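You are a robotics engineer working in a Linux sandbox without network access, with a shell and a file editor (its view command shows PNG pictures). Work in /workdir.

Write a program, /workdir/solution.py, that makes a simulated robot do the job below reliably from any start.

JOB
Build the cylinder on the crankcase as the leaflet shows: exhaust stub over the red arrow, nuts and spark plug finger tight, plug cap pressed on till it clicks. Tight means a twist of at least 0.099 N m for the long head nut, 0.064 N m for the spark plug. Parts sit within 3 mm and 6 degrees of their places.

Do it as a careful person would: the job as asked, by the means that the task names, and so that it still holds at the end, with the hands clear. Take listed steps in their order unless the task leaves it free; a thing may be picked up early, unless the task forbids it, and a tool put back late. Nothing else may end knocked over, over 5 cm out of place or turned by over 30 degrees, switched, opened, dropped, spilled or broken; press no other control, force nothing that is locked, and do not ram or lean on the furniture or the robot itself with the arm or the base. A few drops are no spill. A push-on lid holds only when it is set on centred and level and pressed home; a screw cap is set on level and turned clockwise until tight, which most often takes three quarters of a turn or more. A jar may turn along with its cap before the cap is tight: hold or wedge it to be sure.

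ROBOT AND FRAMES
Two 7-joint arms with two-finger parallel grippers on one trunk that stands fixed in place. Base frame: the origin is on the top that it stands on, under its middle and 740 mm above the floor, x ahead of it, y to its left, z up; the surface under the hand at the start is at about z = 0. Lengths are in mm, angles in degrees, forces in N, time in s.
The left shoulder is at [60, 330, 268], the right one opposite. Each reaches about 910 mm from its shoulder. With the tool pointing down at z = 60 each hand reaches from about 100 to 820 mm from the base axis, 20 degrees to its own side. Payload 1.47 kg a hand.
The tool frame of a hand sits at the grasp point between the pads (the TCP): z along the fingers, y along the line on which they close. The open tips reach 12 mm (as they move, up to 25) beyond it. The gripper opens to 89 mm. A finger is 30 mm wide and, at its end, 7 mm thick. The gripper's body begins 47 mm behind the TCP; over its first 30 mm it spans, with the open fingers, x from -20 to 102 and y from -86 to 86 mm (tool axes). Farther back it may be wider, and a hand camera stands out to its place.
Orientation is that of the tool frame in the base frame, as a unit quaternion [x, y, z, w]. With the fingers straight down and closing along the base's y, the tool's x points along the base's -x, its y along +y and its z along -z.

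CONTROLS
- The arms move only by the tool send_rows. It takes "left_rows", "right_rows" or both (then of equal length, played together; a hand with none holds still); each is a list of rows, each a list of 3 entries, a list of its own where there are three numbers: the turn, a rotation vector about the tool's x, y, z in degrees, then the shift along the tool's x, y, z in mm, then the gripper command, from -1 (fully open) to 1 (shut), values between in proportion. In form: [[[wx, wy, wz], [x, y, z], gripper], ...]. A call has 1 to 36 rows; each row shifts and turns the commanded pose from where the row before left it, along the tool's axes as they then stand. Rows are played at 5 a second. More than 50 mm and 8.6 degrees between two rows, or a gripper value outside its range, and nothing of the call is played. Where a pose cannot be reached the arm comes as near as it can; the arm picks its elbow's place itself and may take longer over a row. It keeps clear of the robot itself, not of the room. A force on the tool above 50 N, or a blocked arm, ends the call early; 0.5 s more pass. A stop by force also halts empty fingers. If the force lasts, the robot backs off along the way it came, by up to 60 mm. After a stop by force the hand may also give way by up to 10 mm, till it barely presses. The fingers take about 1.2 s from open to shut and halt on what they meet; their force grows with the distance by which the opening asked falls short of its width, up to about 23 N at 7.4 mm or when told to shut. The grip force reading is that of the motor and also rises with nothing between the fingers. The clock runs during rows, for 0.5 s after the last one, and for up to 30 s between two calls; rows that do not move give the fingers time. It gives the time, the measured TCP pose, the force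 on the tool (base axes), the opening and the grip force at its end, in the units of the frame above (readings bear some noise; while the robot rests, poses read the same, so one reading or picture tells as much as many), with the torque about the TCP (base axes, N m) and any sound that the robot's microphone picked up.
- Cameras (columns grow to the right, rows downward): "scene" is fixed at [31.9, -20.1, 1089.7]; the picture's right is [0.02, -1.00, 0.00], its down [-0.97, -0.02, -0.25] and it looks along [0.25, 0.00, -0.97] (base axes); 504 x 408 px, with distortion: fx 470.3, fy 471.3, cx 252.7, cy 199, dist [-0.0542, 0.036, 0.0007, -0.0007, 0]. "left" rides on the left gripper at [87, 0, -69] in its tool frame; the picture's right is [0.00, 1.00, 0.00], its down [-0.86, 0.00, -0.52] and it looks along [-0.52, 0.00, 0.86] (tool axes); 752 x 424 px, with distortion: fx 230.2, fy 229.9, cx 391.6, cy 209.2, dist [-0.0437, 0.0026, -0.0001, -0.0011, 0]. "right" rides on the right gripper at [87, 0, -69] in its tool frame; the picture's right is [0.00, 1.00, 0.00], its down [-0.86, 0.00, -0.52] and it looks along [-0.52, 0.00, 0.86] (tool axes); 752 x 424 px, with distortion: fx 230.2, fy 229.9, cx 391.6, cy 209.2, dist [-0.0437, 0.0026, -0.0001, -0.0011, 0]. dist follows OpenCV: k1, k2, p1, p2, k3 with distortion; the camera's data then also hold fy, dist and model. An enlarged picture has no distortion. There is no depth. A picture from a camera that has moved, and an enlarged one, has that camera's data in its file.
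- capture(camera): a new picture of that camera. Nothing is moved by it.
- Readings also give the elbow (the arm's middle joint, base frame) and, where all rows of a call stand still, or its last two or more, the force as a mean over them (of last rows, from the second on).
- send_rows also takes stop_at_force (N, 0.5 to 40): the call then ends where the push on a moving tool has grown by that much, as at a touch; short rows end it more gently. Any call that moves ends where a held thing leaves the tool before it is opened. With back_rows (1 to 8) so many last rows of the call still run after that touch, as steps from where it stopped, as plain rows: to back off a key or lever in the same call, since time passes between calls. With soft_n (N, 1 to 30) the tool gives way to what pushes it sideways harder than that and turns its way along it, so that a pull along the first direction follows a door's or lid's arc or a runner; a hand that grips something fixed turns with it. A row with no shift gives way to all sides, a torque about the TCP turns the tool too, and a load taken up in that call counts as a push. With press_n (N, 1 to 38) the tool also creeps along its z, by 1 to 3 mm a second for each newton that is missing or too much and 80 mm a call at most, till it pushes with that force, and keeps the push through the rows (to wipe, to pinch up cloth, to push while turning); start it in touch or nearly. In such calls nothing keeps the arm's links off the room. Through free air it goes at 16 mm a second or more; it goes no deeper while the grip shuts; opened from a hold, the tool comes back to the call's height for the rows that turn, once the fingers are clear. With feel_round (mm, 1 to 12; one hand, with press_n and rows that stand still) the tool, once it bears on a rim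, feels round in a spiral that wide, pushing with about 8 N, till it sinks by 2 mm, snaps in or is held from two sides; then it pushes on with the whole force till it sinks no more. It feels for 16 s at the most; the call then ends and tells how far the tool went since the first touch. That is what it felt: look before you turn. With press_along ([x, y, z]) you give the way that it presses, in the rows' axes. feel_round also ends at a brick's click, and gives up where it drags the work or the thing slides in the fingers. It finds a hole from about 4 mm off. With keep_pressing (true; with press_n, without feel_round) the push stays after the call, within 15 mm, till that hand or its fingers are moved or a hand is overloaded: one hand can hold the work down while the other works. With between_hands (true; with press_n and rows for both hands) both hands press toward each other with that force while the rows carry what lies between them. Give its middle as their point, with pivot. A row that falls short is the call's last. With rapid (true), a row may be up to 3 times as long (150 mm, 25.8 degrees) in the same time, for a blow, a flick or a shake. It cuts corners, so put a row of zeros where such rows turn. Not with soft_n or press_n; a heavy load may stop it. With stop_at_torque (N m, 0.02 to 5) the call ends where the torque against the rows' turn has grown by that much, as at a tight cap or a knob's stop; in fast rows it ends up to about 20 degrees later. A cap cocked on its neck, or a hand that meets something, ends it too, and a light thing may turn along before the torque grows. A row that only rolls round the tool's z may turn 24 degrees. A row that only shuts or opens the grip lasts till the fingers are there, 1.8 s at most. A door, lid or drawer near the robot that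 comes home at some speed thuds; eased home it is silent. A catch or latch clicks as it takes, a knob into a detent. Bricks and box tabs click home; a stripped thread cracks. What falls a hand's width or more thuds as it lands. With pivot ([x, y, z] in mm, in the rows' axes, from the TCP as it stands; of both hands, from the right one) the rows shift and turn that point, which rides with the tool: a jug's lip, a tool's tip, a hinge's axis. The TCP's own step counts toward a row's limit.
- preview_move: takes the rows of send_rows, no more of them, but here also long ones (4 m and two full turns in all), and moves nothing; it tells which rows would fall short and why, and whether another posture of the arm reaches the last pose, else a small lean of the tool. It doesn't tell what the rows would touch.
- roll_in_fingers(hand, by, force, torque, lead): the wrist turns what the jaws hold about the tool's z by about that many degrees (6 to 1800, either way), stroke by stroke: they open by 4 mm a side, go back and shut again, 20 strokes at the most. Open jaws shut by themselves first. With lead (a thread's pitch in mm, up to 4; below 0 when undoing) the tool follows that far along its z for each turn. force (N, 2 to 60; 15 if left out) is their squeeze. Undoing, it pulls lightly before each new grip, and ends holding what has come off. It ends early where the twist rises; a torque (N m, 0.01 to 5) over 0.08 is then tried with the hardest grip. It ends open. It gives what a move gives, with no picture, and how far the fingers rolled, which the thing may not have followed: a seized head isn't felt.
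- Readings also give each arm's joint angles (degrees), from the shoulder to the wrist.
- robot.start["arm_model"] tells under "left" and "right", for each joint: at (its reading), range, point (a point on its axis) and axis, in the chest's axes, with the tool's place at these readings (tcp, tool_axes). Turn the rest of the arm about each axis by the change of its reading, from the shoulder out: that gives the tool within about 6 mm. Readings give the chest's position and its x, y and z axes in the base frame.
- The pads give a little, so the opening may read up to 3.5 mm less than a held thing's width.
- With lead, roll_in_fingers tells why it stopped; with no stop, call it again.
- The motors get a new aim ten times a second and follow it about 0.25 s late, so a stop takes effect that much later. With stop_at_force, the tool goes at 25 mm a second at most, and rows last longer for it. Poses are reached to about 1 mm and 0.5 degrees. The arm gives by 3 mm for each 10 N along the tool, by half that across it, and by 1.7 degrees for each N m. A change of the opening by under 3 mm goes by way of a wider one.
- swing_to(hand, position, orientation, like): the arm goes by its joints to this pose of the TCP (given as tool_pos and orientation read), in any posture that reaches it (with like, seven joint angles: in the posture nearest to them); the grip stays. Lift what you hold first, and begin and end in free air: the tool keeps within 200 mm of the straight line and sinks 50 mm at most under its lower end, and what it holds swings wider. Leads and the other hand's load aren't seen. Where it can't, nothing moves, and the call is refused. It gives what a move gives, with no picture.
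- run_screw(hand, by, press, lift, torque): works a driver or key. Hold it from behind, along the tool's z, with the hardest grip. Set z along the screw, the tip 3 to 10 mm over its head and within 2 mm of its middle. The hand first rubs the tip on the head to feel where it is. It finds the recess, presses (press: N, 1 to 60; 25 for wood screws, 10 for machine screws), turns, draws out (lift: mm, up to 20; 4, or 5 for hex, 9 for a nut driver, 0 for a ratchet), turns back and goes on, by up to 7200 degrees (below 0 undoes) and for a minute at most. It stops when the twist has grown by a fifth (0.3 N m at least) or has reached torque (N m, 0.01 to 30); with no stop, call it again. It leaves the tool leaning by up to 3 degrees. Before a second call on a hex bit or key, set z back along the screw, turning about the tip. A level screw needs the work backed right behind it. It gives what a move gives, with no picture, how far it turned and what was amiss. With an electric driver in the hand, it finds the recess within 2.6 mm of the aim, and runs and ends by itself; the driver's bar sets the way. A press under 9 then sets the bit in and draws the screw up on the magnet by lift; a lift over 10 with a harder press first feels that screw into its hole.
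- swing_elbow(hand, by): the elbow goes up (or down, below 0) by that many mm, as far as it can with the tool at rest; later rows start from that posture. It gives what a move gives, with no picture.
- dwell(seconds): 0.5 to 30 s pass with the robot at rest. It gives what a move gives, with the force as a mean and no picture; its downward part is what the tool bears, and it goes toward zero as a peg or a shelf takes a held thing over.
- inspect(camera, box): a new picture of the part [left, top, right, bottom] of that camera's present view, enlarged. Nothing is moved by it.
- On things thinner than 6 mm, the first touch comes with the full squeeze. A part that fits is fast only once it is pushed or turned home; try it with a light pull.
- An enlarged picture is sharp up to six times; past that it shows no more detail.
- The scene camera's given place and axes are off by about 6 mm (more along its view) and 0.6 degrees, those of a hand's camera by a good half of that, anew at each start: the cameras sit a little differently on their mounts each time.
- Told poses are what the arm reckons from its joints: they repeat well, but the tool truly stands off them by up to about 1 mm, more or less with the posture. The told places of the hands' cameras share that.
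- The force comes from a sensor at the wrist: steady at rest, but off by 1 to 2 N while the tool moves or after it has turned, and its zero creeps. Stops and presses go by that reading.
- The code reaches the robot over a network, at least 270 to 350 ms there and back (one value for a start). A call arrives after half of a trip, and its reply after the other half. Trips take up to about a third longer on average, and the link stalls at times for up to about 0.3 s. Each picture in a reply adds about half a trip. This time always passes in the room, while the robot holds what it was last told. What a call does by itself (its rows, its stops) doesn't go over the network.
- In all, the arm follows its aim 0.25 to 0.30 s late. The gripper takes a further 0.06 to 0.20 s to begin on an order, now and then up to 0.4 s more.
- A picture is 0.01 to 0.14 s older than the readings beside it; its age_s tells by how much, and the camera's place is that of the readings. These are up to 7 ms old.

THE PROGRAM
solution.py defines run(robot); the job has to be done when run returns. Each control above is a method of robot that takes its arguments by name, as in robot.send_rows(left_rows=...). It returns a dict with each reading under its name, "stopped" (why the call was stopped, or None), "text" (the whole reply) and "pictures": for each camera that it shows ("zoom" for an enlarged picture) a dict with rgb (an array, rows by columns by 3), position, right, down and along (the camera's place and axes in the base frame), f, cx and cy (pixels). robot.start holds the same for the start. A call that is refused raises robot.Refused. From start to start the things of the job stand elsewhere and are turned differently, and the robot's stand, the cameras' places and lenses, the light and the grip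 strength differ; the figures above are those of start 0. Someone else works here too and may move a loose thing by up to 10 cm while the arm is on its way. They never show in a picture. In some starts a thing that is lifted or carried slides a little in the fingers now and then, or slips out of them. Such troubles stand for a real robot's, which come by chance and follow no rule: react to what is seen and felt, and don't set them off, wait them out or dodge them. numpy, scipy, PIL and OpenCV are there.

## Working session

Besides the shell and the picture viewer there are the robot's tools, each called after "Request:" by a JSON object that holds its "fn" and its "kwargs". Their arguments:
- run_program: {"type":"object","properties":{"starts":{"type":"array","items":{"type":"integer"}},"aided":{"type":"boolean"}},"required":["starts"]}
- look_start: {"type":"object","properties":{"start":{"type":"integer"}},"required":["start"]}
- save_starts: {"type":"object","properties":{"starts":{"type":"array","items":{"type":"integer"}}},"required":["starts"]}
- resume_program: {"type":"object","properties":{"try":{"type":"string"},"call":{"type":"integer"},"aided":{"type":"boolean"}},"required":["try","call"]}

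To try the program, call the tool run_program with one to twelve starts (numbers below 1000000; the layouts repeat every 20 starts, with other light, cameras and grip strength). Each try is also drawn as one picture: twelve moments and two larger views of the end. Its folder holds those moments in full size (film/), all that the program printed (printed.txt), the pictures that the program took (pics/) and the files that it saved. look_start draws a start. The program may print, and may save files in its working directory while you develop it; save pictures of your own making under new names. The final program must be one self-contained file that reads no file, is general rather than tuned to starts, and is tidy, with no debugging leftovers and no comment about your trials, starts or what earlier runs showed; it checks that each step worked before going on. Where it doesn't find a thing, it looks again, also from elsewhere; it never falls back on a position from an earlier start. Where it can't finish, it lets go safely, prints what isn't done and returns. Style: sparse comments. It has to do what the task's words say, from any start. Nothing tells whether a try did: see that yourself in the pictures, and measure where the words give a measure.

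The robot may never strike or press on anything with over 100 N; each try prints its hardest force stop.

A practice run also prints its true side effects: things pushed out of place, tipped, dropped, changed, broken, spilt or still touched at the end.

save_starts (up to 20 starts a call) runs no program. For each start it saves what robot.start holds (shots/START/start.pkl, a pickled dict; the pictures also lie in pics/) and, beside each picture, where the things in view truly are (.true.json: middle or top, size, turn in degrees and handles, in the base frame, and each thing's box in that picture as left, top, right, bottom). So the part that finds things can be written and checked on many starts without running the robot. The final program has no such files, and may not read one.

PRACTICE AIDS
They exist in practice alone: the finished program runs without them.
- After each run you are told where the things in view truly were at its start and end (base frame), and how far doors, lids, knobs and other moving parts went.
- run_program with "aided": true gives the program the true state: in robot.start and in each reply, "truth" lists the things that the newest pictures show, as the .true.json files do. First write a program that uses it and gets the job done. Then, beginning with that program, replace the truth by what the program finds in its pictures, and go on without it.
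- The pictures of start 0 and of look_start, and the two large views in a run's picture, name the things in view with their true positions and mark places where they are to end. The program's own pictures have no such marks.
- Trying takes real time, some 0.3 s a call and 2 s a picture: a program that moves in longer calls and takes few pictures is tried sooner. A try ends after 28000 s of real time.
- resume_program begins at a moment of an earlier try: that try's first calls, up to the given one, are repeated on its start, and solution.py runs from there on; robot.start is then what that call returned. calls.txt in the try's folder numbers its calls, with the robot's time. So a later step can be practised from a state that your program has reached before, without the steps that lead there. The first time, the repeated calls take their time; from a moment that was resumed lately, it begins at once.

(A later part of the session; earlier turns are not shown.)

Request:
{"fn": "run_program", "kwargs": {"starts": [60,61,63,67,68,69,71,72,73,76,77,79], "aided": true}}

```text
start 60: the program ran to its end; ended at 1115 s after 425 calls; force stops 1, the hardest at 50 N; side effects: none; picture: runs/020_start60/film.png
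truly, at the start (base frame, mm): green base gasket middle [233.0, 295.0, 18.0], turned -90.0 degrees; black cylinder barrel middle [359.0, 160.0, 43.0], turned -90.0 degrees; copper head gasket middle [360.0, 295.0, 18.0], turned -90.0 degrees; cylinder head middle [233.0, 173.0, 22.0], turned 122.0 degrees; hollow dowel middle [150.0, 40.0, 7.0], turned -176.0 degrees; hollow dowel middle [363.0, 17.0, 17.0], turned -82.0 degrees; head washer middle [210.0, -140.0, 18.0], turned -90.0 degrees; head washer middle [210.0, -195.0, 18.0], turned -90.0 degrees; head washer middle [210.0, -250.0, 18.0], turned -90.0 degrees; head washer middle [210.0, -305.0, 18.0], turned -90.0 degrees; long head nut middle [142.0, -271.0, 7.0], turned 82.0 degrees; long head nut middle [307.0, -322.0, 20.0], turned 155.0 degrees; long head nut middle [457.0, -356.0, 7.0], turned 87.0 degrees; long head nut middle [413.0, -17.0, 20.0], turned 122.0 degrees; spark plug middle [138.0, -126.0, 32.0], turned 120.0 degrees; red plug cap middle [332.0, -173.0, 38.0], turned 31.0 degrees
truly, at the end (base frame, mm): black cylinder barrel middle [242.0, -10.0, 106.0], turned -90.0 degrees; copper head gasket middle [250.0, -10.0, 140.0], turned -179.0 degrees; cylinder head middle [250.0, -9.0, 152.0], turned 90.0 degrees; hollow dowel middle [221.0, 20.0, 72.0], turned -52.0 degrees; head washer middle [279.0, 20.0, 165.0], turned -75.0 degrees; head washer middle [220.0, -38.0, 165.0], turned -76.0 degrees; long head nut middle [142.0, -271.0, 7.0], turned 82.0 degrees; long head nut middle [279.0, -38.0, 176.0], turned -8.0 degrees; long head nut middle [279.0, 20.0, 176.0], turned -169.0 degrees; long head nut middle [221.0, 20.0, 176.0], turned -173.0 degrees; spark plug middle [138.0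, -126.0, 32.0], turned 120.0 degrees; red plug cap middle [332.0, -173.0, 38.0], turned 31.0 degrees; crankcase stand middle [250.0, -9.0, 93.0], turned -90.0 degrees
the dowel is not where it was seen; trying again
the left arm did not get there (out of reach); trying again
the fingers met something on their way to the nut; trying again
no hand can get at the nut; trying again
no hand can get at the nut; trying again
no hand can get at the nut; trying again
no hand can get at the nut; trying again
no hand can get at the nut; trying again
no hand can get at the nut; trying again
DEV ABORT RuntimeError('too many recoveries')

start 61: the program ran to its end; ended at 1509 s after 486 calls; force stops 0; side effects: none; picture: runs/020_start61/film.png
truly, at the start (base frame, mm): green base gasket middle [283.0, 245.0, 18.0], turned -90.0 degrees; black cylinder barrel middle [441.0, 55.0, 43.0], turned 90.0 degrees; copper head gasket middle [410.0, 245.0, 18.0], turned -90.0 degrees; cylinder head middle [201.0, 124.0, 21.0], turned 117.0 degrees; hollow dowel middle [261.0, -423.0, 17.0], turned -162.0 degrees; hollow dowel middle [346.0, -235.0, 17.0], turned -34.0 degrees; head washer middle [260.0, -190.0, 18.0], turned -90.0 degrees; head washer middle [260.0, -245.0, 18.0], turned -90.0 degrees; head washer middle [260.0, -300.0, 18.0], turned -90.0 degrees; head washer middle [260.0, -355.0, 18.0], turned -90.0 degrees; long head nut middle [290.0, -255.0, 20.0], turned 167.0 degrees; long head nut middle [437.0, -243.0, 20.0], turned 124.0 degrees; long head nut middle [302.0, -165.0, 20.0], turned -81.0 degrees; long head nut middle [222.0, -204.0, 20.0], turned 114.0 degrees; spark plug middle [501.0, -301.0, 32.0], turned 160.0 degrees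; red plug cap middle [453.0, -131.0, 38.0], turned 8.0 degrees
truly, at the end (base frame, mm): green base gasket middle [300.0, -60.0, 73.0], turned -89.0 degrees; black cylinder barrel middle [292.0, -61.0, 106.0], turned -89.0 degrees; copper head gasket middle [300.0, -60.0, 140.0], turned -90.0 degrees; cylinder head middle [300.0, -61.0, 152.0], turned 90.0 degrees; hollow dowel middle [329.0, -89.0, 72.0], turned -114.0 degrees; hollow dowel middle [271.0, -31.0, 72.0], turned 6.0 degrees; head washer middle [270.0, -31.0, 165.0], turned -75.0 degrees; head washer middle [329.0, -89.0, 165.0], turned -75.0 degrees; head washer middle [328.0, -30.0, 165.0], turned -75.0 degrees; head washer middle [271.0, -89.0, 165.0], turned -20.0 degrees; long head nut middle [329.0, -31.0, 176.0], turned -94.0 degrees; long head nut middle [271.0, -89.0, 176.0], turned -107.0 degrees; long head nut middle [271.0, -31.0, 176.0], turned 95.0 degrees; long head nut middle [329.0, -89.0, 176.0], turned -128.0 degrees; spark plug middle [300.0, -61.0, 173.0], turned -43.0 degrees; red plug cap middle [300.0, -61.0, 196.0], turned 37.0 degrees
the fingers missed the dowel; trying again
the right arm did not get there (stopped in row 7 (right hand): the held thing left the tool; the commanded pose is now the measured one); trying again
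the right arm did not get there (out of reach); trying again
Stopped: a plug cap was not found. Not done: 1 x plug cap.

start 63: the program ran to its end; ended at 1416 s after 438 calls; force stops 0; side effects: none; picture: runs/020_start63/film.png
truly, at the start (base frame, mm): green base gasket middle [283.0, 395.0, 18.0], turned -90.0 degrees; black cylinder barrel middle [409.0, 260.0, 43.0], turned -90.0 degrees; copper head gasket middle [410.0, 395.0, 18.0], turned -90.0 degrees; cylinder head middle [201.0, 249.0, 21.0], turned -115.0 degrees; hollow dowel middle [359.0, -11.0, 17.0], turned 50.0 degrees; hollow dowel middle [299.0, -144.0, 17.0], turned -46.0 degrees; head washer middle [260.0, -40.0, 18.0], turned -90.0 degrees; head washer middle [260.0, -95.0, 18.0], turned -90.0 degrees; head washer middle [260.0, -150.0, 18.0], turned -90.0 degrees; head washer middle [260.0, -205.0, 18.0], turned -90.0 degrees; long head nut middle [338.0, -269.0, 20.0], turned -109.0 degrees; long head nut middle [180.0, 164.0, 10.0], turned 56.0 degrees; long head nut middle [470.0, 67.0, 20.0], turned -131.0 degrees; long head nut middle [402.0, -319.0, 7.0], turned 76.0 degrees; spark plug middle [213.0, -66.0, 42.0], turned -105.0 degrees; red plug cap middle [290.0, -263.0, 38.0], turned -79.0 degrees
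truly, at the end (base frame, mm): green base gasket middle [299.0, 89.0, 73.0], turned 180.0 degrees; black cylinder barrel middle [292.0, 90.0, 106.0], turned -90.0 degrees; copper head gasket middle [300.0, 90.0, 140.0], turned 180.0 degrees; cylinder head middle [300.0, 89.0, 152.0], turned -90.0 degrees; hollow dowel middle [328.0, 61.0, 72.0], turned 114.0 degrees; hollow dowel middle [271.0, 119.0, 72.0], turned 23.0 degrees; head washer middle [270.0, 118.0, 165.0], turned -76.0 degrees; head washer middle [328.0, 60.0, 165.0], turned -92.0 degrees; head washer middle [328.0, 118.0, 165.0], turned -77.0 degrees; head washer middle [270.0, 60.0, 165.0], turned -75.0 degrees; long head nut middle [328.0, 119.0, 176.0], turned 26.0 degrees; long head nut middle [270.0, 119.0, 176.0], turned 141.0 degrees; long head nut middle [328.0, 61.0, 176.0], turned 77.0 degrees; long head nut middle [270.0, 61.0, 176.0], turned -28.0 degrees; spark plug middle [300.0, 89.0, 173.0], turned -118.0 degrees; red plug cap middle [300.0, 89.0, 196.0], turned -48.0 degrees
the left arm did not get there (out of reach); trying again
Stopped: a plug cap was not found. Not done: 1 x plug cap.

start 67: the program ran to its end; ended at 832 s after 277 calls; force stops 0; side effects: none; picture: runs/020_start67/film.png
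truly, at the start (base frame, mm): green base gasket middle [283.0, 345.0, 18.0], turned -90.0 degrees; black cylinder barrel middle [409.0, 210.0, 43.0], turned -90.0 degrees; copper head gasket middle [410.0, 345.0, 18.0], turned -90.0 degrees; cylinder head middle [251.0, 217.0, 22.0], turned 177.0 degrees; hollow dowel middle [378.0, -153.0, 17.0], turned 55.0 degrees; hollow dowel middle [172.0, -140.0, 7.0], turned -74.0 degrees; head washer middle [260.0, -90.0, 18.0], turned -90.0 degrees; head washer middle [260.0, -145.0, 18.0], turned -90.0 degrees; head washer middle [260.0, -200.0, 18.0], turned -90.0 degrees; head washer middle [260.0, -255.0, 18.0], turned -90.0 degrees; long head nut middle [297.0, -187.0, 20.0], turned 141.0 degrees; long head nut middle [353.0, -241.0, 20.0], turned 90.0 degrees; long head nut middle [412.0, 26.0, 20.0], turned 95.0 degrees; long head nut middle [262.0, -374.0, 7.0], turned -5.0 degrees; spark plug middle [150.0, -109.0, 9.0], turned -1.0 degrees; red plug cap middle [457.0, -321.0, 38.0], turned 6.0 degrees
truly, at the end (base frame, mm): green base gasket middle [283.0, 345.0, 18.0], turned -90.0 degrees; black cylinder barrel middle [409.0, 210.0, 43.0], turned -90.0 degrees; copper head gasket middle [410.0, 345.0, 18.0], turned -90.0 degrees; cylinder head middle [251.0, 217.0, 22.0], turned 177.0 degrees; hollow dowel middle [271.0, 69.0, 72.0], turned -110.0 degrees; hollow dowel middle [329.0, 11.0, 72.0], turned -54.0 degrees; head washer middle [260.0, -90.0, 18.0], turned -90.0 degrees; head washer middle [260.0, -145.0, 18.0], turned -90.0 degrees; head washer middle [260.0, -200.0, 18.0], turned -90.0 degrees; head washer middle [260.0, -255.0, 18.0], turned -90.0 degrees; long head nut middle [297.0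, -187.0, 20.0], turned 141.0 degrees; long head nut middle [353.0, -241.0, 20.0], turned 90.0 degrees; long head nut middle [412.0, 26.0, 20.0], turned 95.0 degrees; long head nut middle [262.0, -374.0, 7.0], turned -5.0 degrees; spark plug middle [150.0, -109.0, 9.0], turned -1.0 degrees; red plug cap middle [457.0, -321.0, 38.0], turned 6.0 degrees
no grasp was found for the base gasket; trying again
no grasp was found for the base gasket; trying again
no grasp was found for the base gasket; trying again
no grasp was found for the base gasket; trying again
no grasp was found for the base gasket; trying again
no grasp was found for the base gasket; trying again
no grasp was found for the base gasket; trying again
Stopped: the base gasket could not be fitted. Not done: 1 x base gasket, 1 x barrel, 1 x head gasket, 1 x head, 4 x washer, 4 x nut, 1 x spark plug, 1 x plug cap.

start 68: the program ran to its end; ended at 1215 s after 611 calls; force stops 0; side effects: none; picture: runs/020_start68/film.png
truly, at the start (base frame, mm): green base gasket middle [233.0, 295.0, 18.0], turned -90.0 degrees; black cylinder barrel middle [359.0, 160.0, 43.0], turned -90.0 degrees; copper head gasket middle [360.0, 295.0, 18.0], turned -90.0 degrees; cylinder head middle [199.0, 182.0, 22.0], turned 69.0 degrees; hollow dowel middle [130.0, -126.0, 7.0], turned -21.0 degrees; hollow dowel middle [444.0, 59.0, 7.0], turned -173.0 degrees; head washer middle [210.0, -140.0, 18.0], turned -90.0 degrees; head washer middle [210.0, -195.0, 18.0], turned -90.0 degrees; head washer middle [210.0, -250.0, 18.0], turned -90.0 degrees; head washer middle [210.0, -305.0, 18.0], turned -90.0 degrees; long head nut middle [124.0, 7.0, 10.0], turned 168.0 degrees; long head nut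 middle [273.0, -415.0, 10.0], turned -22.0 degrees; long head nut middle [330.0, -182.0, 20.0], turned 92.0 degrees; long head nut middle [428.0, -46.0, 20.0], turned 48.0 degrees; spark plug middle [381.0, 16.0, 42.0], turned 50.0 degrees; red plug cap middle [305.0, -117.0, 38.0], turned -178.0 degrees
truly, at the end (base frame, mm): green base gasket middle [246.0, -6.0, 73.0], turned -90.0 degrees; black cylinder barrel middle [239.0, -6.0, 106.0], turned -91.0 degrees; copper head gasket middle [246.0, -7.0, 140.0], turned 180.0 degrees; cylinder head middle [246.0, -5.0, 152.0], turned 89.0 degrees; hollow dowel middle [275.0, -35.0, 72.0], turned -126.0 degrees; head washer middle [218.0, 23.0, 165.0], turned -74.0 degrees; head washer middle [275.0, -35.0, 165.0], turned -67.0 degrees; head washer middle [275.0, 22.0, 165.0], turned -68.0 degrees; head washer middle [216.0, -35.0, 165.0], turned -80.0 degrees; long head nut middle [124.0, 7.0, 10.0], turned 168.0 degrees; long head nut middle [273.0, -415.0, 10.0], turned -22.0 degrees; long head nut middle [324.0, -179.0, 20.0], turned 92.0 degrees; long head nut middle [424.0, -44.0, 20.0], turned 47.0 degrees; spark plug middle [377.0, 18.0, 42.0], turned 50.0 degrees; red plug cap middle [300.0, -114.0, 38.0], turned -179.0 degrees; cylinder leaflet middle [567.0, 1.0, 133.0], turned -88.0 degrees
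the dowel is not where it was seen; trying again
the left arm did not get there (out of reach); trying again
the washer is not on its seat; trying again
the washer is not where it was seen; trying again
the washer is not where it was seen; trying again
the washer is not where it was seen; trying again
the washer is not where it was seen; trying again
the washer is not where it was seen; trying again
Stopped: the washer could not be fitted. Not done: 1 x washer, 4 x nut, 1 x spark plug, 1 x plug cap.

start 69: the program ran to its end; ended at 1285 s after 404 calls; force stops 0; side effects: none; picture: runs/020_start69/film.png
truly, at the start (base frame, mm): green base gasket middle [283.0, 345.0, 18.0], turned -90.0 degrees; black cylinder barrel middle [437.0, 187.0, 43.0], turned -76.0 degrees; copper head gasket middle [410.0, 345.0, 18.0], turned -90.0 degrees; cylinder head middle [275.0, 210.0, 22.0], turned -90.0 degrees; hollow dowel middle [162.0, -61.0, 7.0], turned 28.0 degrees; hollow dowel middle [169.0, 117.0, 7.0], turned 162.0 degrees; head washer middle [260.0, -90.0, 18.0], turned -90.0 degrees; head washer middle [260.0, -145.0, 18.0], turned -90.0 degrees; head washer middle [260.0, -200.0, 18.0], turned -90.0 degrees; head washer middle [260.0, -255.0, 18.0], turned -90.0 degrees; long head nut middle [421.0, -332.0, 20.0], turned 100.0 degrees; long head nut middle [504.0, -168.0, 7.0], turned -91.0 degrees; long head nut middle [179.0, -248.0, 10.0], turned -99.0 degrees; long head nut middle [501.0, -110.0, 7.0], turned -86.0 degrees; spark plug middle [302.0, -305.0, 42.0], turned -23.0 degrees; red plug cap middle [287.0, -381.0, 10.0], turned -3.0 degrees
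truly, at the end (base frame, mm): green base gasket middle [300.0, 41.0, 73.0], turned -89.0 degrees; black cylinder barrel middle [292.0, 41.0, 106.0], turned -90.0 degrees; copper head gasket middle [299.0, 41.0, 140.0], turned 180.0 degrees; cylinder head middle [299.0, 41.0, 152.0], turned -90.0 degrees; head washer middle [271.0, 70.0, 165.0], turned -75.0 degrees; head washer middle [328.0, 12.0, 165.0], turned -78.0 degrees; head washer middle [329.0, 70.0, 165.0], turned -62.0 degrees; head washer middle [271.0, 12.0, 165.0], turned -75.0 degrees; long head nut middle [329.0, 11.0, 176.0], turned -85.0 degrees; long head nut middle [271.0, 11.0, 176.0], turned -33.0 degrees; long head nut middle [271.0, 69.0, 176.0], turned 3.0 degrees; long head nut middle [329.0, 69.0, 176.0], turned -73.0 degrees; spark plug middle [299.0, 41.0, 173.0], turned 4.0 degrees; red plug cap middle [310.0, -103.0, 20.0], turned 176.0 degrees; crankcase stand middle [300.0, 40.0, 93.0], turned -90.0 degrees; cylinder parts board middle [345.0, 40.0, 12.0], turned -90.0 degrees
the fingers missed the nut; trying again
there was no room to put the plug cap down; trying again
Stopped: there was no room to put the plug cap down. Not done: 1 x plug cap.

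start 71: the program ran to its end; ended at 1061 s after 349 calls; force stops 0; side effects: none; picture: runs/020_start71/film.png
truly, at the start (base frame, mm): green base gasket middle [283.0, 345.0, 18.0], turned -90.0 degrees; black cylinder barrel middle [442.0, 191.0, 43.0], turned -12.0 degrees; copper head gasket middle [410.0, 345.0, 18.0], turned -90.0 degrees; cylinder head middle [196.0, 221.0, 20.0], turned 164.0 degrees; hollow dowel middle [322.0, -92.0, 17.0], turned 162.0 degrees; hollow dowel middle [292.0, -292.0, 17.0], turned 8.0 degrees; head washer middle [260.0, -90.0, 18.0], turned -90.0 degrees; head washer middle [260.0, -145.0, 18.0], turned -90.0 degrees; head washer middle [260.0, -200.0, 18.0], turned -90.0 degrees; head washer middle [260.0, -255.0, 18.0], turned -90.0 degrees; long head nut middle [242.0, 138.0, 20.0], turned -38.0 degrees; long head nut middle [442.0, 53.0, 20.0], turned -49.0 degrees; long head nut middle [489.0, -295.0, 10.0], turned -62.0 degrees; long head nut middle [198.0, -146.0, 7.0], turned -46.0 degrees; spark plug middle [223.0, -279.0, 42.0], turned -40.0 degrees; red plug cap middle [222.0, -218.0, 38.0], turned -160.0 degrees
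truly, at the end (base frame, mm): green base gasket middle [300.0, 41.0, 73.0], turned -90.0 degrees; black cylinder barrel middle [293.0, 42.0, 106.0], turned -90.0 degrees; copper head gasket middle [300.0, 41.0, 140.0], turned -180.0 degrees; cylinder head middle [301.0, 42.0, 152.0], turned -90.0 degrees; hollow dowel middle [272.0, 70.0, 72.0], turned 144.0 degrees; hollow dowel middle [329.0, 12.0, 72.0], turned 30.0 degrees; head washer middle [271.0, 70.0, 165.0], turned -98.0 degrees; head washer middle [329.0, 13.0, 165.0], turned -75.0 degrees; head washer middle [329.0, 70.0, 165.0], turned -60.0 degrees; head washer middle [271.0, 12.0, 165.0], turned -68.0 degrees; long head nut middle [271.0, 70.0, 176.0], turned 34.0 degrees; long head nut middle [329.0, 12.0, 176.0], turned 53.0 degrees; long head nut middle [329.0, 70.0, 176.0], turned 128.0 degrees; long head nut middle [198.0, -147.0, 7.0], turned -45.0 degrees; spark plug middle [223.0, -279.0, 42.0], turned -40.0 degrees; red plug cap middle [450.0, -20.0, 38.0], turned -131.0 degrees
no hand can get at the nut; trying again
no hand can get at the nut; trying again
no hand can get at the nut; trying again
no hand can get at the nut; trying again
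no hand can get at the nut; trying again
no hand can get at the nut; trying again
no hand can get at the nut; trying again
Stopped: the nut could not be fitted. Not done: 1 x nut, 1 x spark plug, 1 x plug cap.

start 72: the program ran to its end; ended at 1524 s after 542 calls; force stops 0; side effects: none; picture: runs/020_start72/film.png
truly, at the start (base frame, mm): green base gasket middle [233.0, 295.0, 18.0], turned -90.0 degrees; black cylinder barrel middle [359.0, 160.0, 43.0], turned -90.0 degrees; copper head gasket middle [360.0, 295.0, 18.0], turned -90.0 degrees; cylinder head middle [122.0, 131.0, 18.0], turned -66.0 degrees; hollow dowel middle [418.0, -28.0, 17.0], turned 158.0 degrees; hollow dowel middle [386.0, -93.0, 17.0], turned 17.0 degrees; head washer middle [210.0, -140.0, 18.0], turned -90.0 degrees; head washer middle [210.0, -195.0, 18.0], turned -90.0 degrees; head washer middle [210.0, -250.0, 18.0], turned -90.0 degrees; head washer middle [210.0, -305.0, 18.0], turned -90.0 degrees; long head nut middle [178.0, -113.0, 20.0], turned 7.0 degrees; long head nut middle [129.0, -121.0, 10.0], turned 105.0 degrees; long head nut middle [371.0, -180.0, 20.0], turned -145.0 degrees; long head nut middle [177.0, -150.0, 20.0], turned 94.0 degrees; spark plug middle [442.0, -294.0, 32.0], turned 149.0 degrees; red plug cap middle [239.0, -357.0, 38.0], turned -171.0 degrees
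truly, at the end (base frame, mm): green base gasket middle [249.0, -9.0, 73.0], turned -91.0 degrees; black cylinder barrel middle [242.0, -9.0, 106.0], turned -90.0 degrees; copper head gasket middle [250.0, -9.0, 140.0], turned -180.0 degrees; cylinder head middle [250.0, -9.0, 152.0], turned -90.0 degrees; hollow dowel middle [279.0, -38.0, 72.0], turned -102.0 degrees; hollow dowel middle [221.0, 20.0, 72.0], turned 54.0 degrees; head washer middle [221.0, 20.0, 165.0], turned -74.0 degrees; head washer middle [279.0, -38.0, 165.0], turned -78.0 degrees; head washer middle [279.0, 20.0, 165.0], turned -76.0 degrees; head washer middle [221.0, -38.0, 165.0], turned -85.0 degrees; long head nut middle [221.0, 20.0, 176.0], turned 109.0 degrees; long head nut middle [221.0, -38.0, 176.0], turned -91.0 degrees; long head nut middle [279.0, 20.0, 176.0], turned -46.0 degrees; long head nut middle [279.0, -38.0, 176.0], turned -83.0 degrees; spark plug middle [250.0, -9.0, 173.0], turned -149.0 degrees; red plug cap middle [250.0, -9.0, 196.0], turned -118.0 degrees
the barrel is not where it was seen; trying again
the left arm did not get there (out of reach); trying again
the right arm did not get there (stopped in row 14 (right hand): the held thing left the tool; the commanded pose is now the measured one); trying again
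the right arm did not get there (out of reach); trying again
Stopped: a plug cap was not found. Not done: 1 x plug cap.

start 73: the program ran to its end; ended at 783 s after 269 calls; force stops 0; side effects: none; picture: runs/020_start73/film.png
truly, at the start (base frame, mm): green base gasket middle [283.0, 345.0, 18.0], turned -90.0 degrees; black cylinder barrel middle [362.0, 206.0, 43.0], turned -1.0 degrees; copper head gasket middle [410.0, 345.0, 18.0], turned -90.0 degrees; cylinder head middle [205.0, 228.0, 21.0], turned -102.0 degrees; hollow dowel middle [413.0, -367.0, 7.0], turned 56.0 degrees; hollow dowel middle [491.0, -269.0, 7.0], turned -38.0 degrees; head washer middle [260.0, -90.0, 18.0], turned -90.0 degrees; head washer middle [260.0, -145.0, 18.0], turned -90.0 degrees; head washer middle [260.0, -200.0, 18.0], turned -90.0 degrees; head washer middle [260.0, -255.0, 18.0], turned -90.0 degrees; long head nut middle [421.0, 87.0, 20.0], turned -61.0 degrees; long head nut middle [433.0, -194.0, 20.0], turned 41.0 degrees; long head nut middle [465.0, -54.0, 20.0], turned 134.0 degrees; long head nut middle [365.0, -281.0, 20.0], turned -70.0 degrees; spark plug middle [411.0, 46.0, 42.0], turned 36.0 degrees; red plug cap middle [182.0, -307.0, 10.0], turned 92.0 degrees
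truly, at the end (base frame, mm): green base gasket middle [283.0, 345.0, 18.0], turned -90.0 degrees; black cylinder barrel middle [362.0, 206.0, 43.0], turned -1.0 degrees; copper head gasket middle [410.0, 345.0, 18.0], turned -90.0 degrees; cylinder head middle [205.0, 228.0, 21.0], turned -102.0 degrees; hollow dowel middle [329.0, 11.0, 72.0], turned -144.0 degrees; hollow dowel middle [271.0, 69.0, 72.0], turned 26.0 degrees; head washer middle [260.0, -90.0, 18.0], turned -90.0 degrees; head washer middle [260.0, -145.0, 18.0], turned -90.0 degrees; head washer middle [260.0, -200.0, 18.0], turned -90.0 degrees; head washer middle [260.0, -255.0, 18.0], turned -90.0 degrees; long head nut middle [421.0, 87.0, 20.0], turned -61.0 degrees; long head nut middle [433.0, -194.0, 20.0], turned 41.0 degrees; long head nut middle [465.0, -54.0, 20.0], turned 134.0 degrees; long head nut middle [365.0, -281.0, 20.0], turned -70.0 degrees; spark plug middle [411.0, 46.0, 42.0], turned 36.0 degrees; red plug cap middle [182.0, -307.0, 10.0], turned 92.0 degrees
no grasp was found for the base gasket; trying again
no grasp was found for the base gasket; trying again
no grasp was found for the base gasket; trying again
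no grasp was found for the base gasket; trying again
no grasp was found for the base gasket; trying again
no grasp was found for the base gasket; trying again
no grasp was found for the base gasket; trying again
Stopped: the base gasket could not be fitted. Not done: 1 x base gasket, 1 x barrel, 1 x head gasket, 1 x head, 4 x washer, 4 x nut, 1 x spark plug, 1 x plug cap.

start 76: the program ran to its end; ended at 1789 s after 636 calls; force stops 0; side effects: none; picture: runs/020_start76/film.png
truly, at the start (base frame, mm): green base gasket middle [233.0, 295.0, 18.0], turned -90.0 degrees; black cylinder barrel middle [279.0, 140.0, 43.0], turned 10.0 degrees; copper head gasket middle [360.0, 295.0, 18.0], turned -90.0 degrees; cylinder head middle [123.0, 155.0, 18.0], turned -19.0 degrees; hollow dowel middle [112.0, -264.0, 7.0], turned -139.0 degrees; hollow dowel middle [171.0, -334.0, 17.0], turned -108.0 degrees; head washer middle [210.0, -140.0, 18.0], turned -90.0 degrees; head washer middle [210.0, -195.0, 18.0], turned -90.0 degrees; head washer middle [210.0, -250.0, 18.0], turned -90.0 degrees; head washer middle [210.0, -305.0, 18.0], turned -90.0 degrees; long head nut middle [413.0, -344.0, 20.0], turned -100.0 degrees; long head nut middle [261.0, -358.0, 20.0], turned 162.0 degrees; long head nut middle [411.0, -174.0, 20.0], turned 110.0 degrees; long head nut middle [258.0, -191.0, 20.0], turned 89.0 degrees; spark plug middle [388.0, -111.0, 42.0], turned -83.0 degrees; red plug cap middle [456.0, -21.0, 21.0], turned 155.0 degrees
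truly, at the end (base frame, mm): green base gasket middle [250.0, -11.0, 73.0], turned -90.0 degrees; black cylinder barrel middle [243.0, -10.0, 106.0], turned -91.0 degrees; copper head gasket middle [251.0, -11.0, 140.0], turned 180.0 degrees; cylinder head middle [251.0, -10.0, 152.0], turned 90.0 degrees; head washer middle [222.0, 19.0, 165.0], turned -80.0 degrees; head washer middle [279.0, -40.0, 165.0], turned -76.0 degrees; head washer middle [280.0, 18.0, 165.0], turned -76.0 degrees; head washer middle [222.0, -39.0, 165.0], turned -82.0 degrees; long head nut middle [221.0, -39.0, 176.0], turned 56.0 degrees; long head nut middle [279.0, 19.0, 176.0], turned -32.0 degrees; long head nut middle [221.0, 19.0, 176.0], turned -71.0 degrees; long head nut middle [279.0, -39.0, 176.0], turned -155.0 degrees; spark plug middle [251.0, -10.0, 173.0], turned 3.0 degrees; red plug cap middle [251.0, -10.0, 196.0], turned 151.0 degrees; cylinder leaflet middle [567.0, 29.0, 133.0], turned -89.0 degrees; crankcase stand middle [250.0, -10.0, 93.0], turned -90.0 degrees
the fingers met something on their way to the dowel; trying again
the fingers met something on their way to the dowel; trying again
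the left arm did not get there (out of reach); trying again
the nut slipped from the fingers; trying again
the plug cap slipped from the fingers; trying again
the left arm did not get there (out of reach); trying again
Stopped: a plug cap was not found. Not done: 1 x plug cap.

start 77: the program ran to its end; ended at 620 s after 244 calls; force stops 0; side effects: none; picture: runs/020_start77/film.png
truly, at the start (base frame, mm): green base gasket middle [283.0, 345.0, 18.0], turned -90.0 degrees; black cylinder barrel middle [409.0, 210.0, 43.0], turned -90.0 degrees; copper head gasket middle [410.0, 345.0, 18.0], turned -90.0 degrees; cylinder head middle [172.0, 201.0, 17.0], turned -88.0 degrees; hollow dowel middle [356.0, -301.0, 17.0], turned -69.0 degrees; hollow dowel middle [204.0, -119.0, 7.0], turned -100.0 degrees; head washer middle [260.0, -90.0, 18.0], turned -90.0 degrees; head washer middle [260.0, -145.0, 18.0], turned -90.0 degrees; head washer middle [260.0, -200.0, 18.0], turned -90.0 degrees; head washer middle [260.0, -255.0, 18.0], turned -90.0 degrees; long head nut middle [196.0, -301.0, 10.0], turned -106.0 degrees; long head nut middle [451.0, 103.0, 20.0], turned 112.0 degrees; long head nut middle [342.0, -331.0, 20.0], turned 0.0 degrees; long head nut middle [177.0, -63.0, 10.0], turned -122.0 degrees; spark plug middle [513.0, -167.0, 16.0], turned 149.0 degrees; red plug cap middle [223.0, -82.0, 38.0], turned 151.0 degrees
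truly, at the end (base frame, mm): green base gasket middle [300.0, 40.0, 73.0], turned -90.0 degrees; black cylinder barrel middle [292.0, 40.0, 106.0], turned -90.0 degrees; copper head gasket middle [300.0, 39.0, 140.0], turned -180.0 degrees; cylinder head middle [84.0, 179.0, 12.0], turned -90.0 degrees; hollow dowel middle [271.0, 69.0, 72.0], turned -4.0 degrees; hollow dowel middle [329.0, 11.0, 72.0], turned 126.0 degrees; head washer middle [260.0, -90.0, 18.0], turned -90.0 degrees; head washer middle [260.0, -145.0, 18.0], turned -90.0 degrees; head washer middle [260.0, -200.0, 18.0], turned -90.0 degrees; head washer middle [260.0, -255.0, 18.0], turned -90.0 degrees; long head nut middle [196.0, -301.0, 10.0], turned -106.0 degrees; long head nut middle [451.0, 103.0, 20.0], turned 112.0 degrees; long head nut middle [342.0, -331.0, 20.0], turned 0.0 degrees; long head nut middle [177.0, -63.0, 10.0], turned -122.0 degrees; spark plug middle [513.0, -167.0, 16.0], turned 149.0 degrees; red plug cap middle [223.0, -82.0, 38.0], turned 151.0 degrees
the fingers met something on their way to the dowel; trying again
the fingers met something on their way to the dowel; trying again
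the fingers missed the head; trying again
no hand can get at the head; trying again
no hand can get at the head; trying again
no hand can get at the head; trying again
no hand can get at the head; trying again
no hand can get at the head; trying again
no hand can get at the head; trying again
DEV ABORT RuntimeError('too many recoveries')

start 79: the program ran to its end; ended at 1374 s after 461 calls; force stops 0; side effects: none; picture: runs/020_start79/film.png
truly, at the start (base frame, mm): green base gasket middle [283.0, 245.0, 18.0], turned -90.0 degrees; black cylinder barrel middle [409.0, 110.0, 43.0], turned -90.0 degrees; copper head gasket middle [410.0, 245.0, 18.0], turned -90.0 degrees; cylinder head middle [205.0, 111.0, 21.0], turned 108.0 degrees; hollow dowel middle [452.0, -36.0, 17.0], turned -155.0 degrees; hollow dowel middle [349.0, -199.0, 17.0], turned 10.0 degrees; head washer middle [260.0, -190.0, 18.0], turned -90.0 degrees; head washer middle [260.0, -245.0, 18.0], turned -90.0 degrees; head washer middle [260.0, -300.0, 18.0], turned -90.0 degrees; head washer middle [260.0, -355.0, 18.0], turned -90.0 degrees; long head nut middle [491.0, 24.0, 10.0], turned 45.0 degrees; long head nut middle [190.0, -390.0, 7.0], turned -80.0 degrees; long head nut middle [425.0, -228.0, 20.0], turned 104.0 degrees; long head nut middle [421.0, -305.0, 20.0], turned 28.0 degrees; spark plug middle [354.0, -167.0, 42.0], turned -168.0 degrees; red plug cap middle [212.0, -422.0, 38.0], turned -51.0 degrees
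truly, at the end (base frame, mm): black cylinder barrel middle [292.0, -58.0, 106.0], turned -90.0 degrees; copper head gasket middle [299.0, -59.0, 140.0], turned -90.0 degrees; cylinder head middle [300.0, -58.0, 152.0], turned 90.0 degrees; hollow dowel middle [329.0, -88.0, 72.0], turned -128.0 degrees; hollow dowel middle [270.0, -30.0, 72.0], turned 53.0 degrees; head washer middle [270.0, -30.0, 165.0], turned -75.0 degrees; head washer middle [328.0, -88.0, 165.0], turned -71.0 degrees; head washer middle [329.0, -30.0, 165.0], turned -95.0 degrees; head washer middle [270.0, -88.0, 165.0], turned -13.0 degrees; long head nut middle [328.0, -88.0, 176.0], turned 140.0 degrees; long head nut middle [270.0, -88.0, 176.0], turned 73.0 degrees; long head nut middle [270.0, -30.0, 176.0], turned -114.0 degrees; long head nut middle [328.0, -30.0, 176.0], turned 164.0 degrees; spark plug middle [300.0, -58.0, 173.0], turned -29.0 degrees; red plug cap middle [300.0, -58.0, 196.0], turned 53.0 degrees; cylinder leaflet middle [618.0, -34.0, 133.0], turned -90.0 degrees
the right arm did not get there (out of reach); trying again
Stopped: a plug cap was not found. Not done: 1 x plug cap.
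```

```bash
cd /workdir && ls && cat dev/o.sh && wc -l src/*
```

```text
dev
pics
runs
shots
solution.py
src
start0
view
# o.sh start [from [to]] : compact log of the last run of that start
d=$(ls -d runs/*_start$1 | tail -1); [ -d "runs/$1" ] && d=runs/$1
grep '^\[' $d/out.txt | awk -v a=${2:-0} -v b=${3:-99999} '{n=substr($1,2)+0; if(n>=a&&n<=b)print}' | sed "s/ \+/ /g; s/\[ /[/g; s/send_rows //; s/'stop_at_force': /F/; s/stopped in row //; s/ (left hand)//; s/ (right hand)//; s/ t180.0//g; s/ [0-9.]*s$//; s/'//g; s/TRUE d/T/; s/ y-\?0 t0.0//; s/,//g" | cut -c1-${W:-200}
  242 src/10_geom.py
   70 src/20_models.py
  256 src/30_vision.py
  244 src/40_arm.py
  128 src/50_parts.py
  158 src/60_scene.py
  159 src/70_plan.py
  445 src/80_job.py
 1702 total
```

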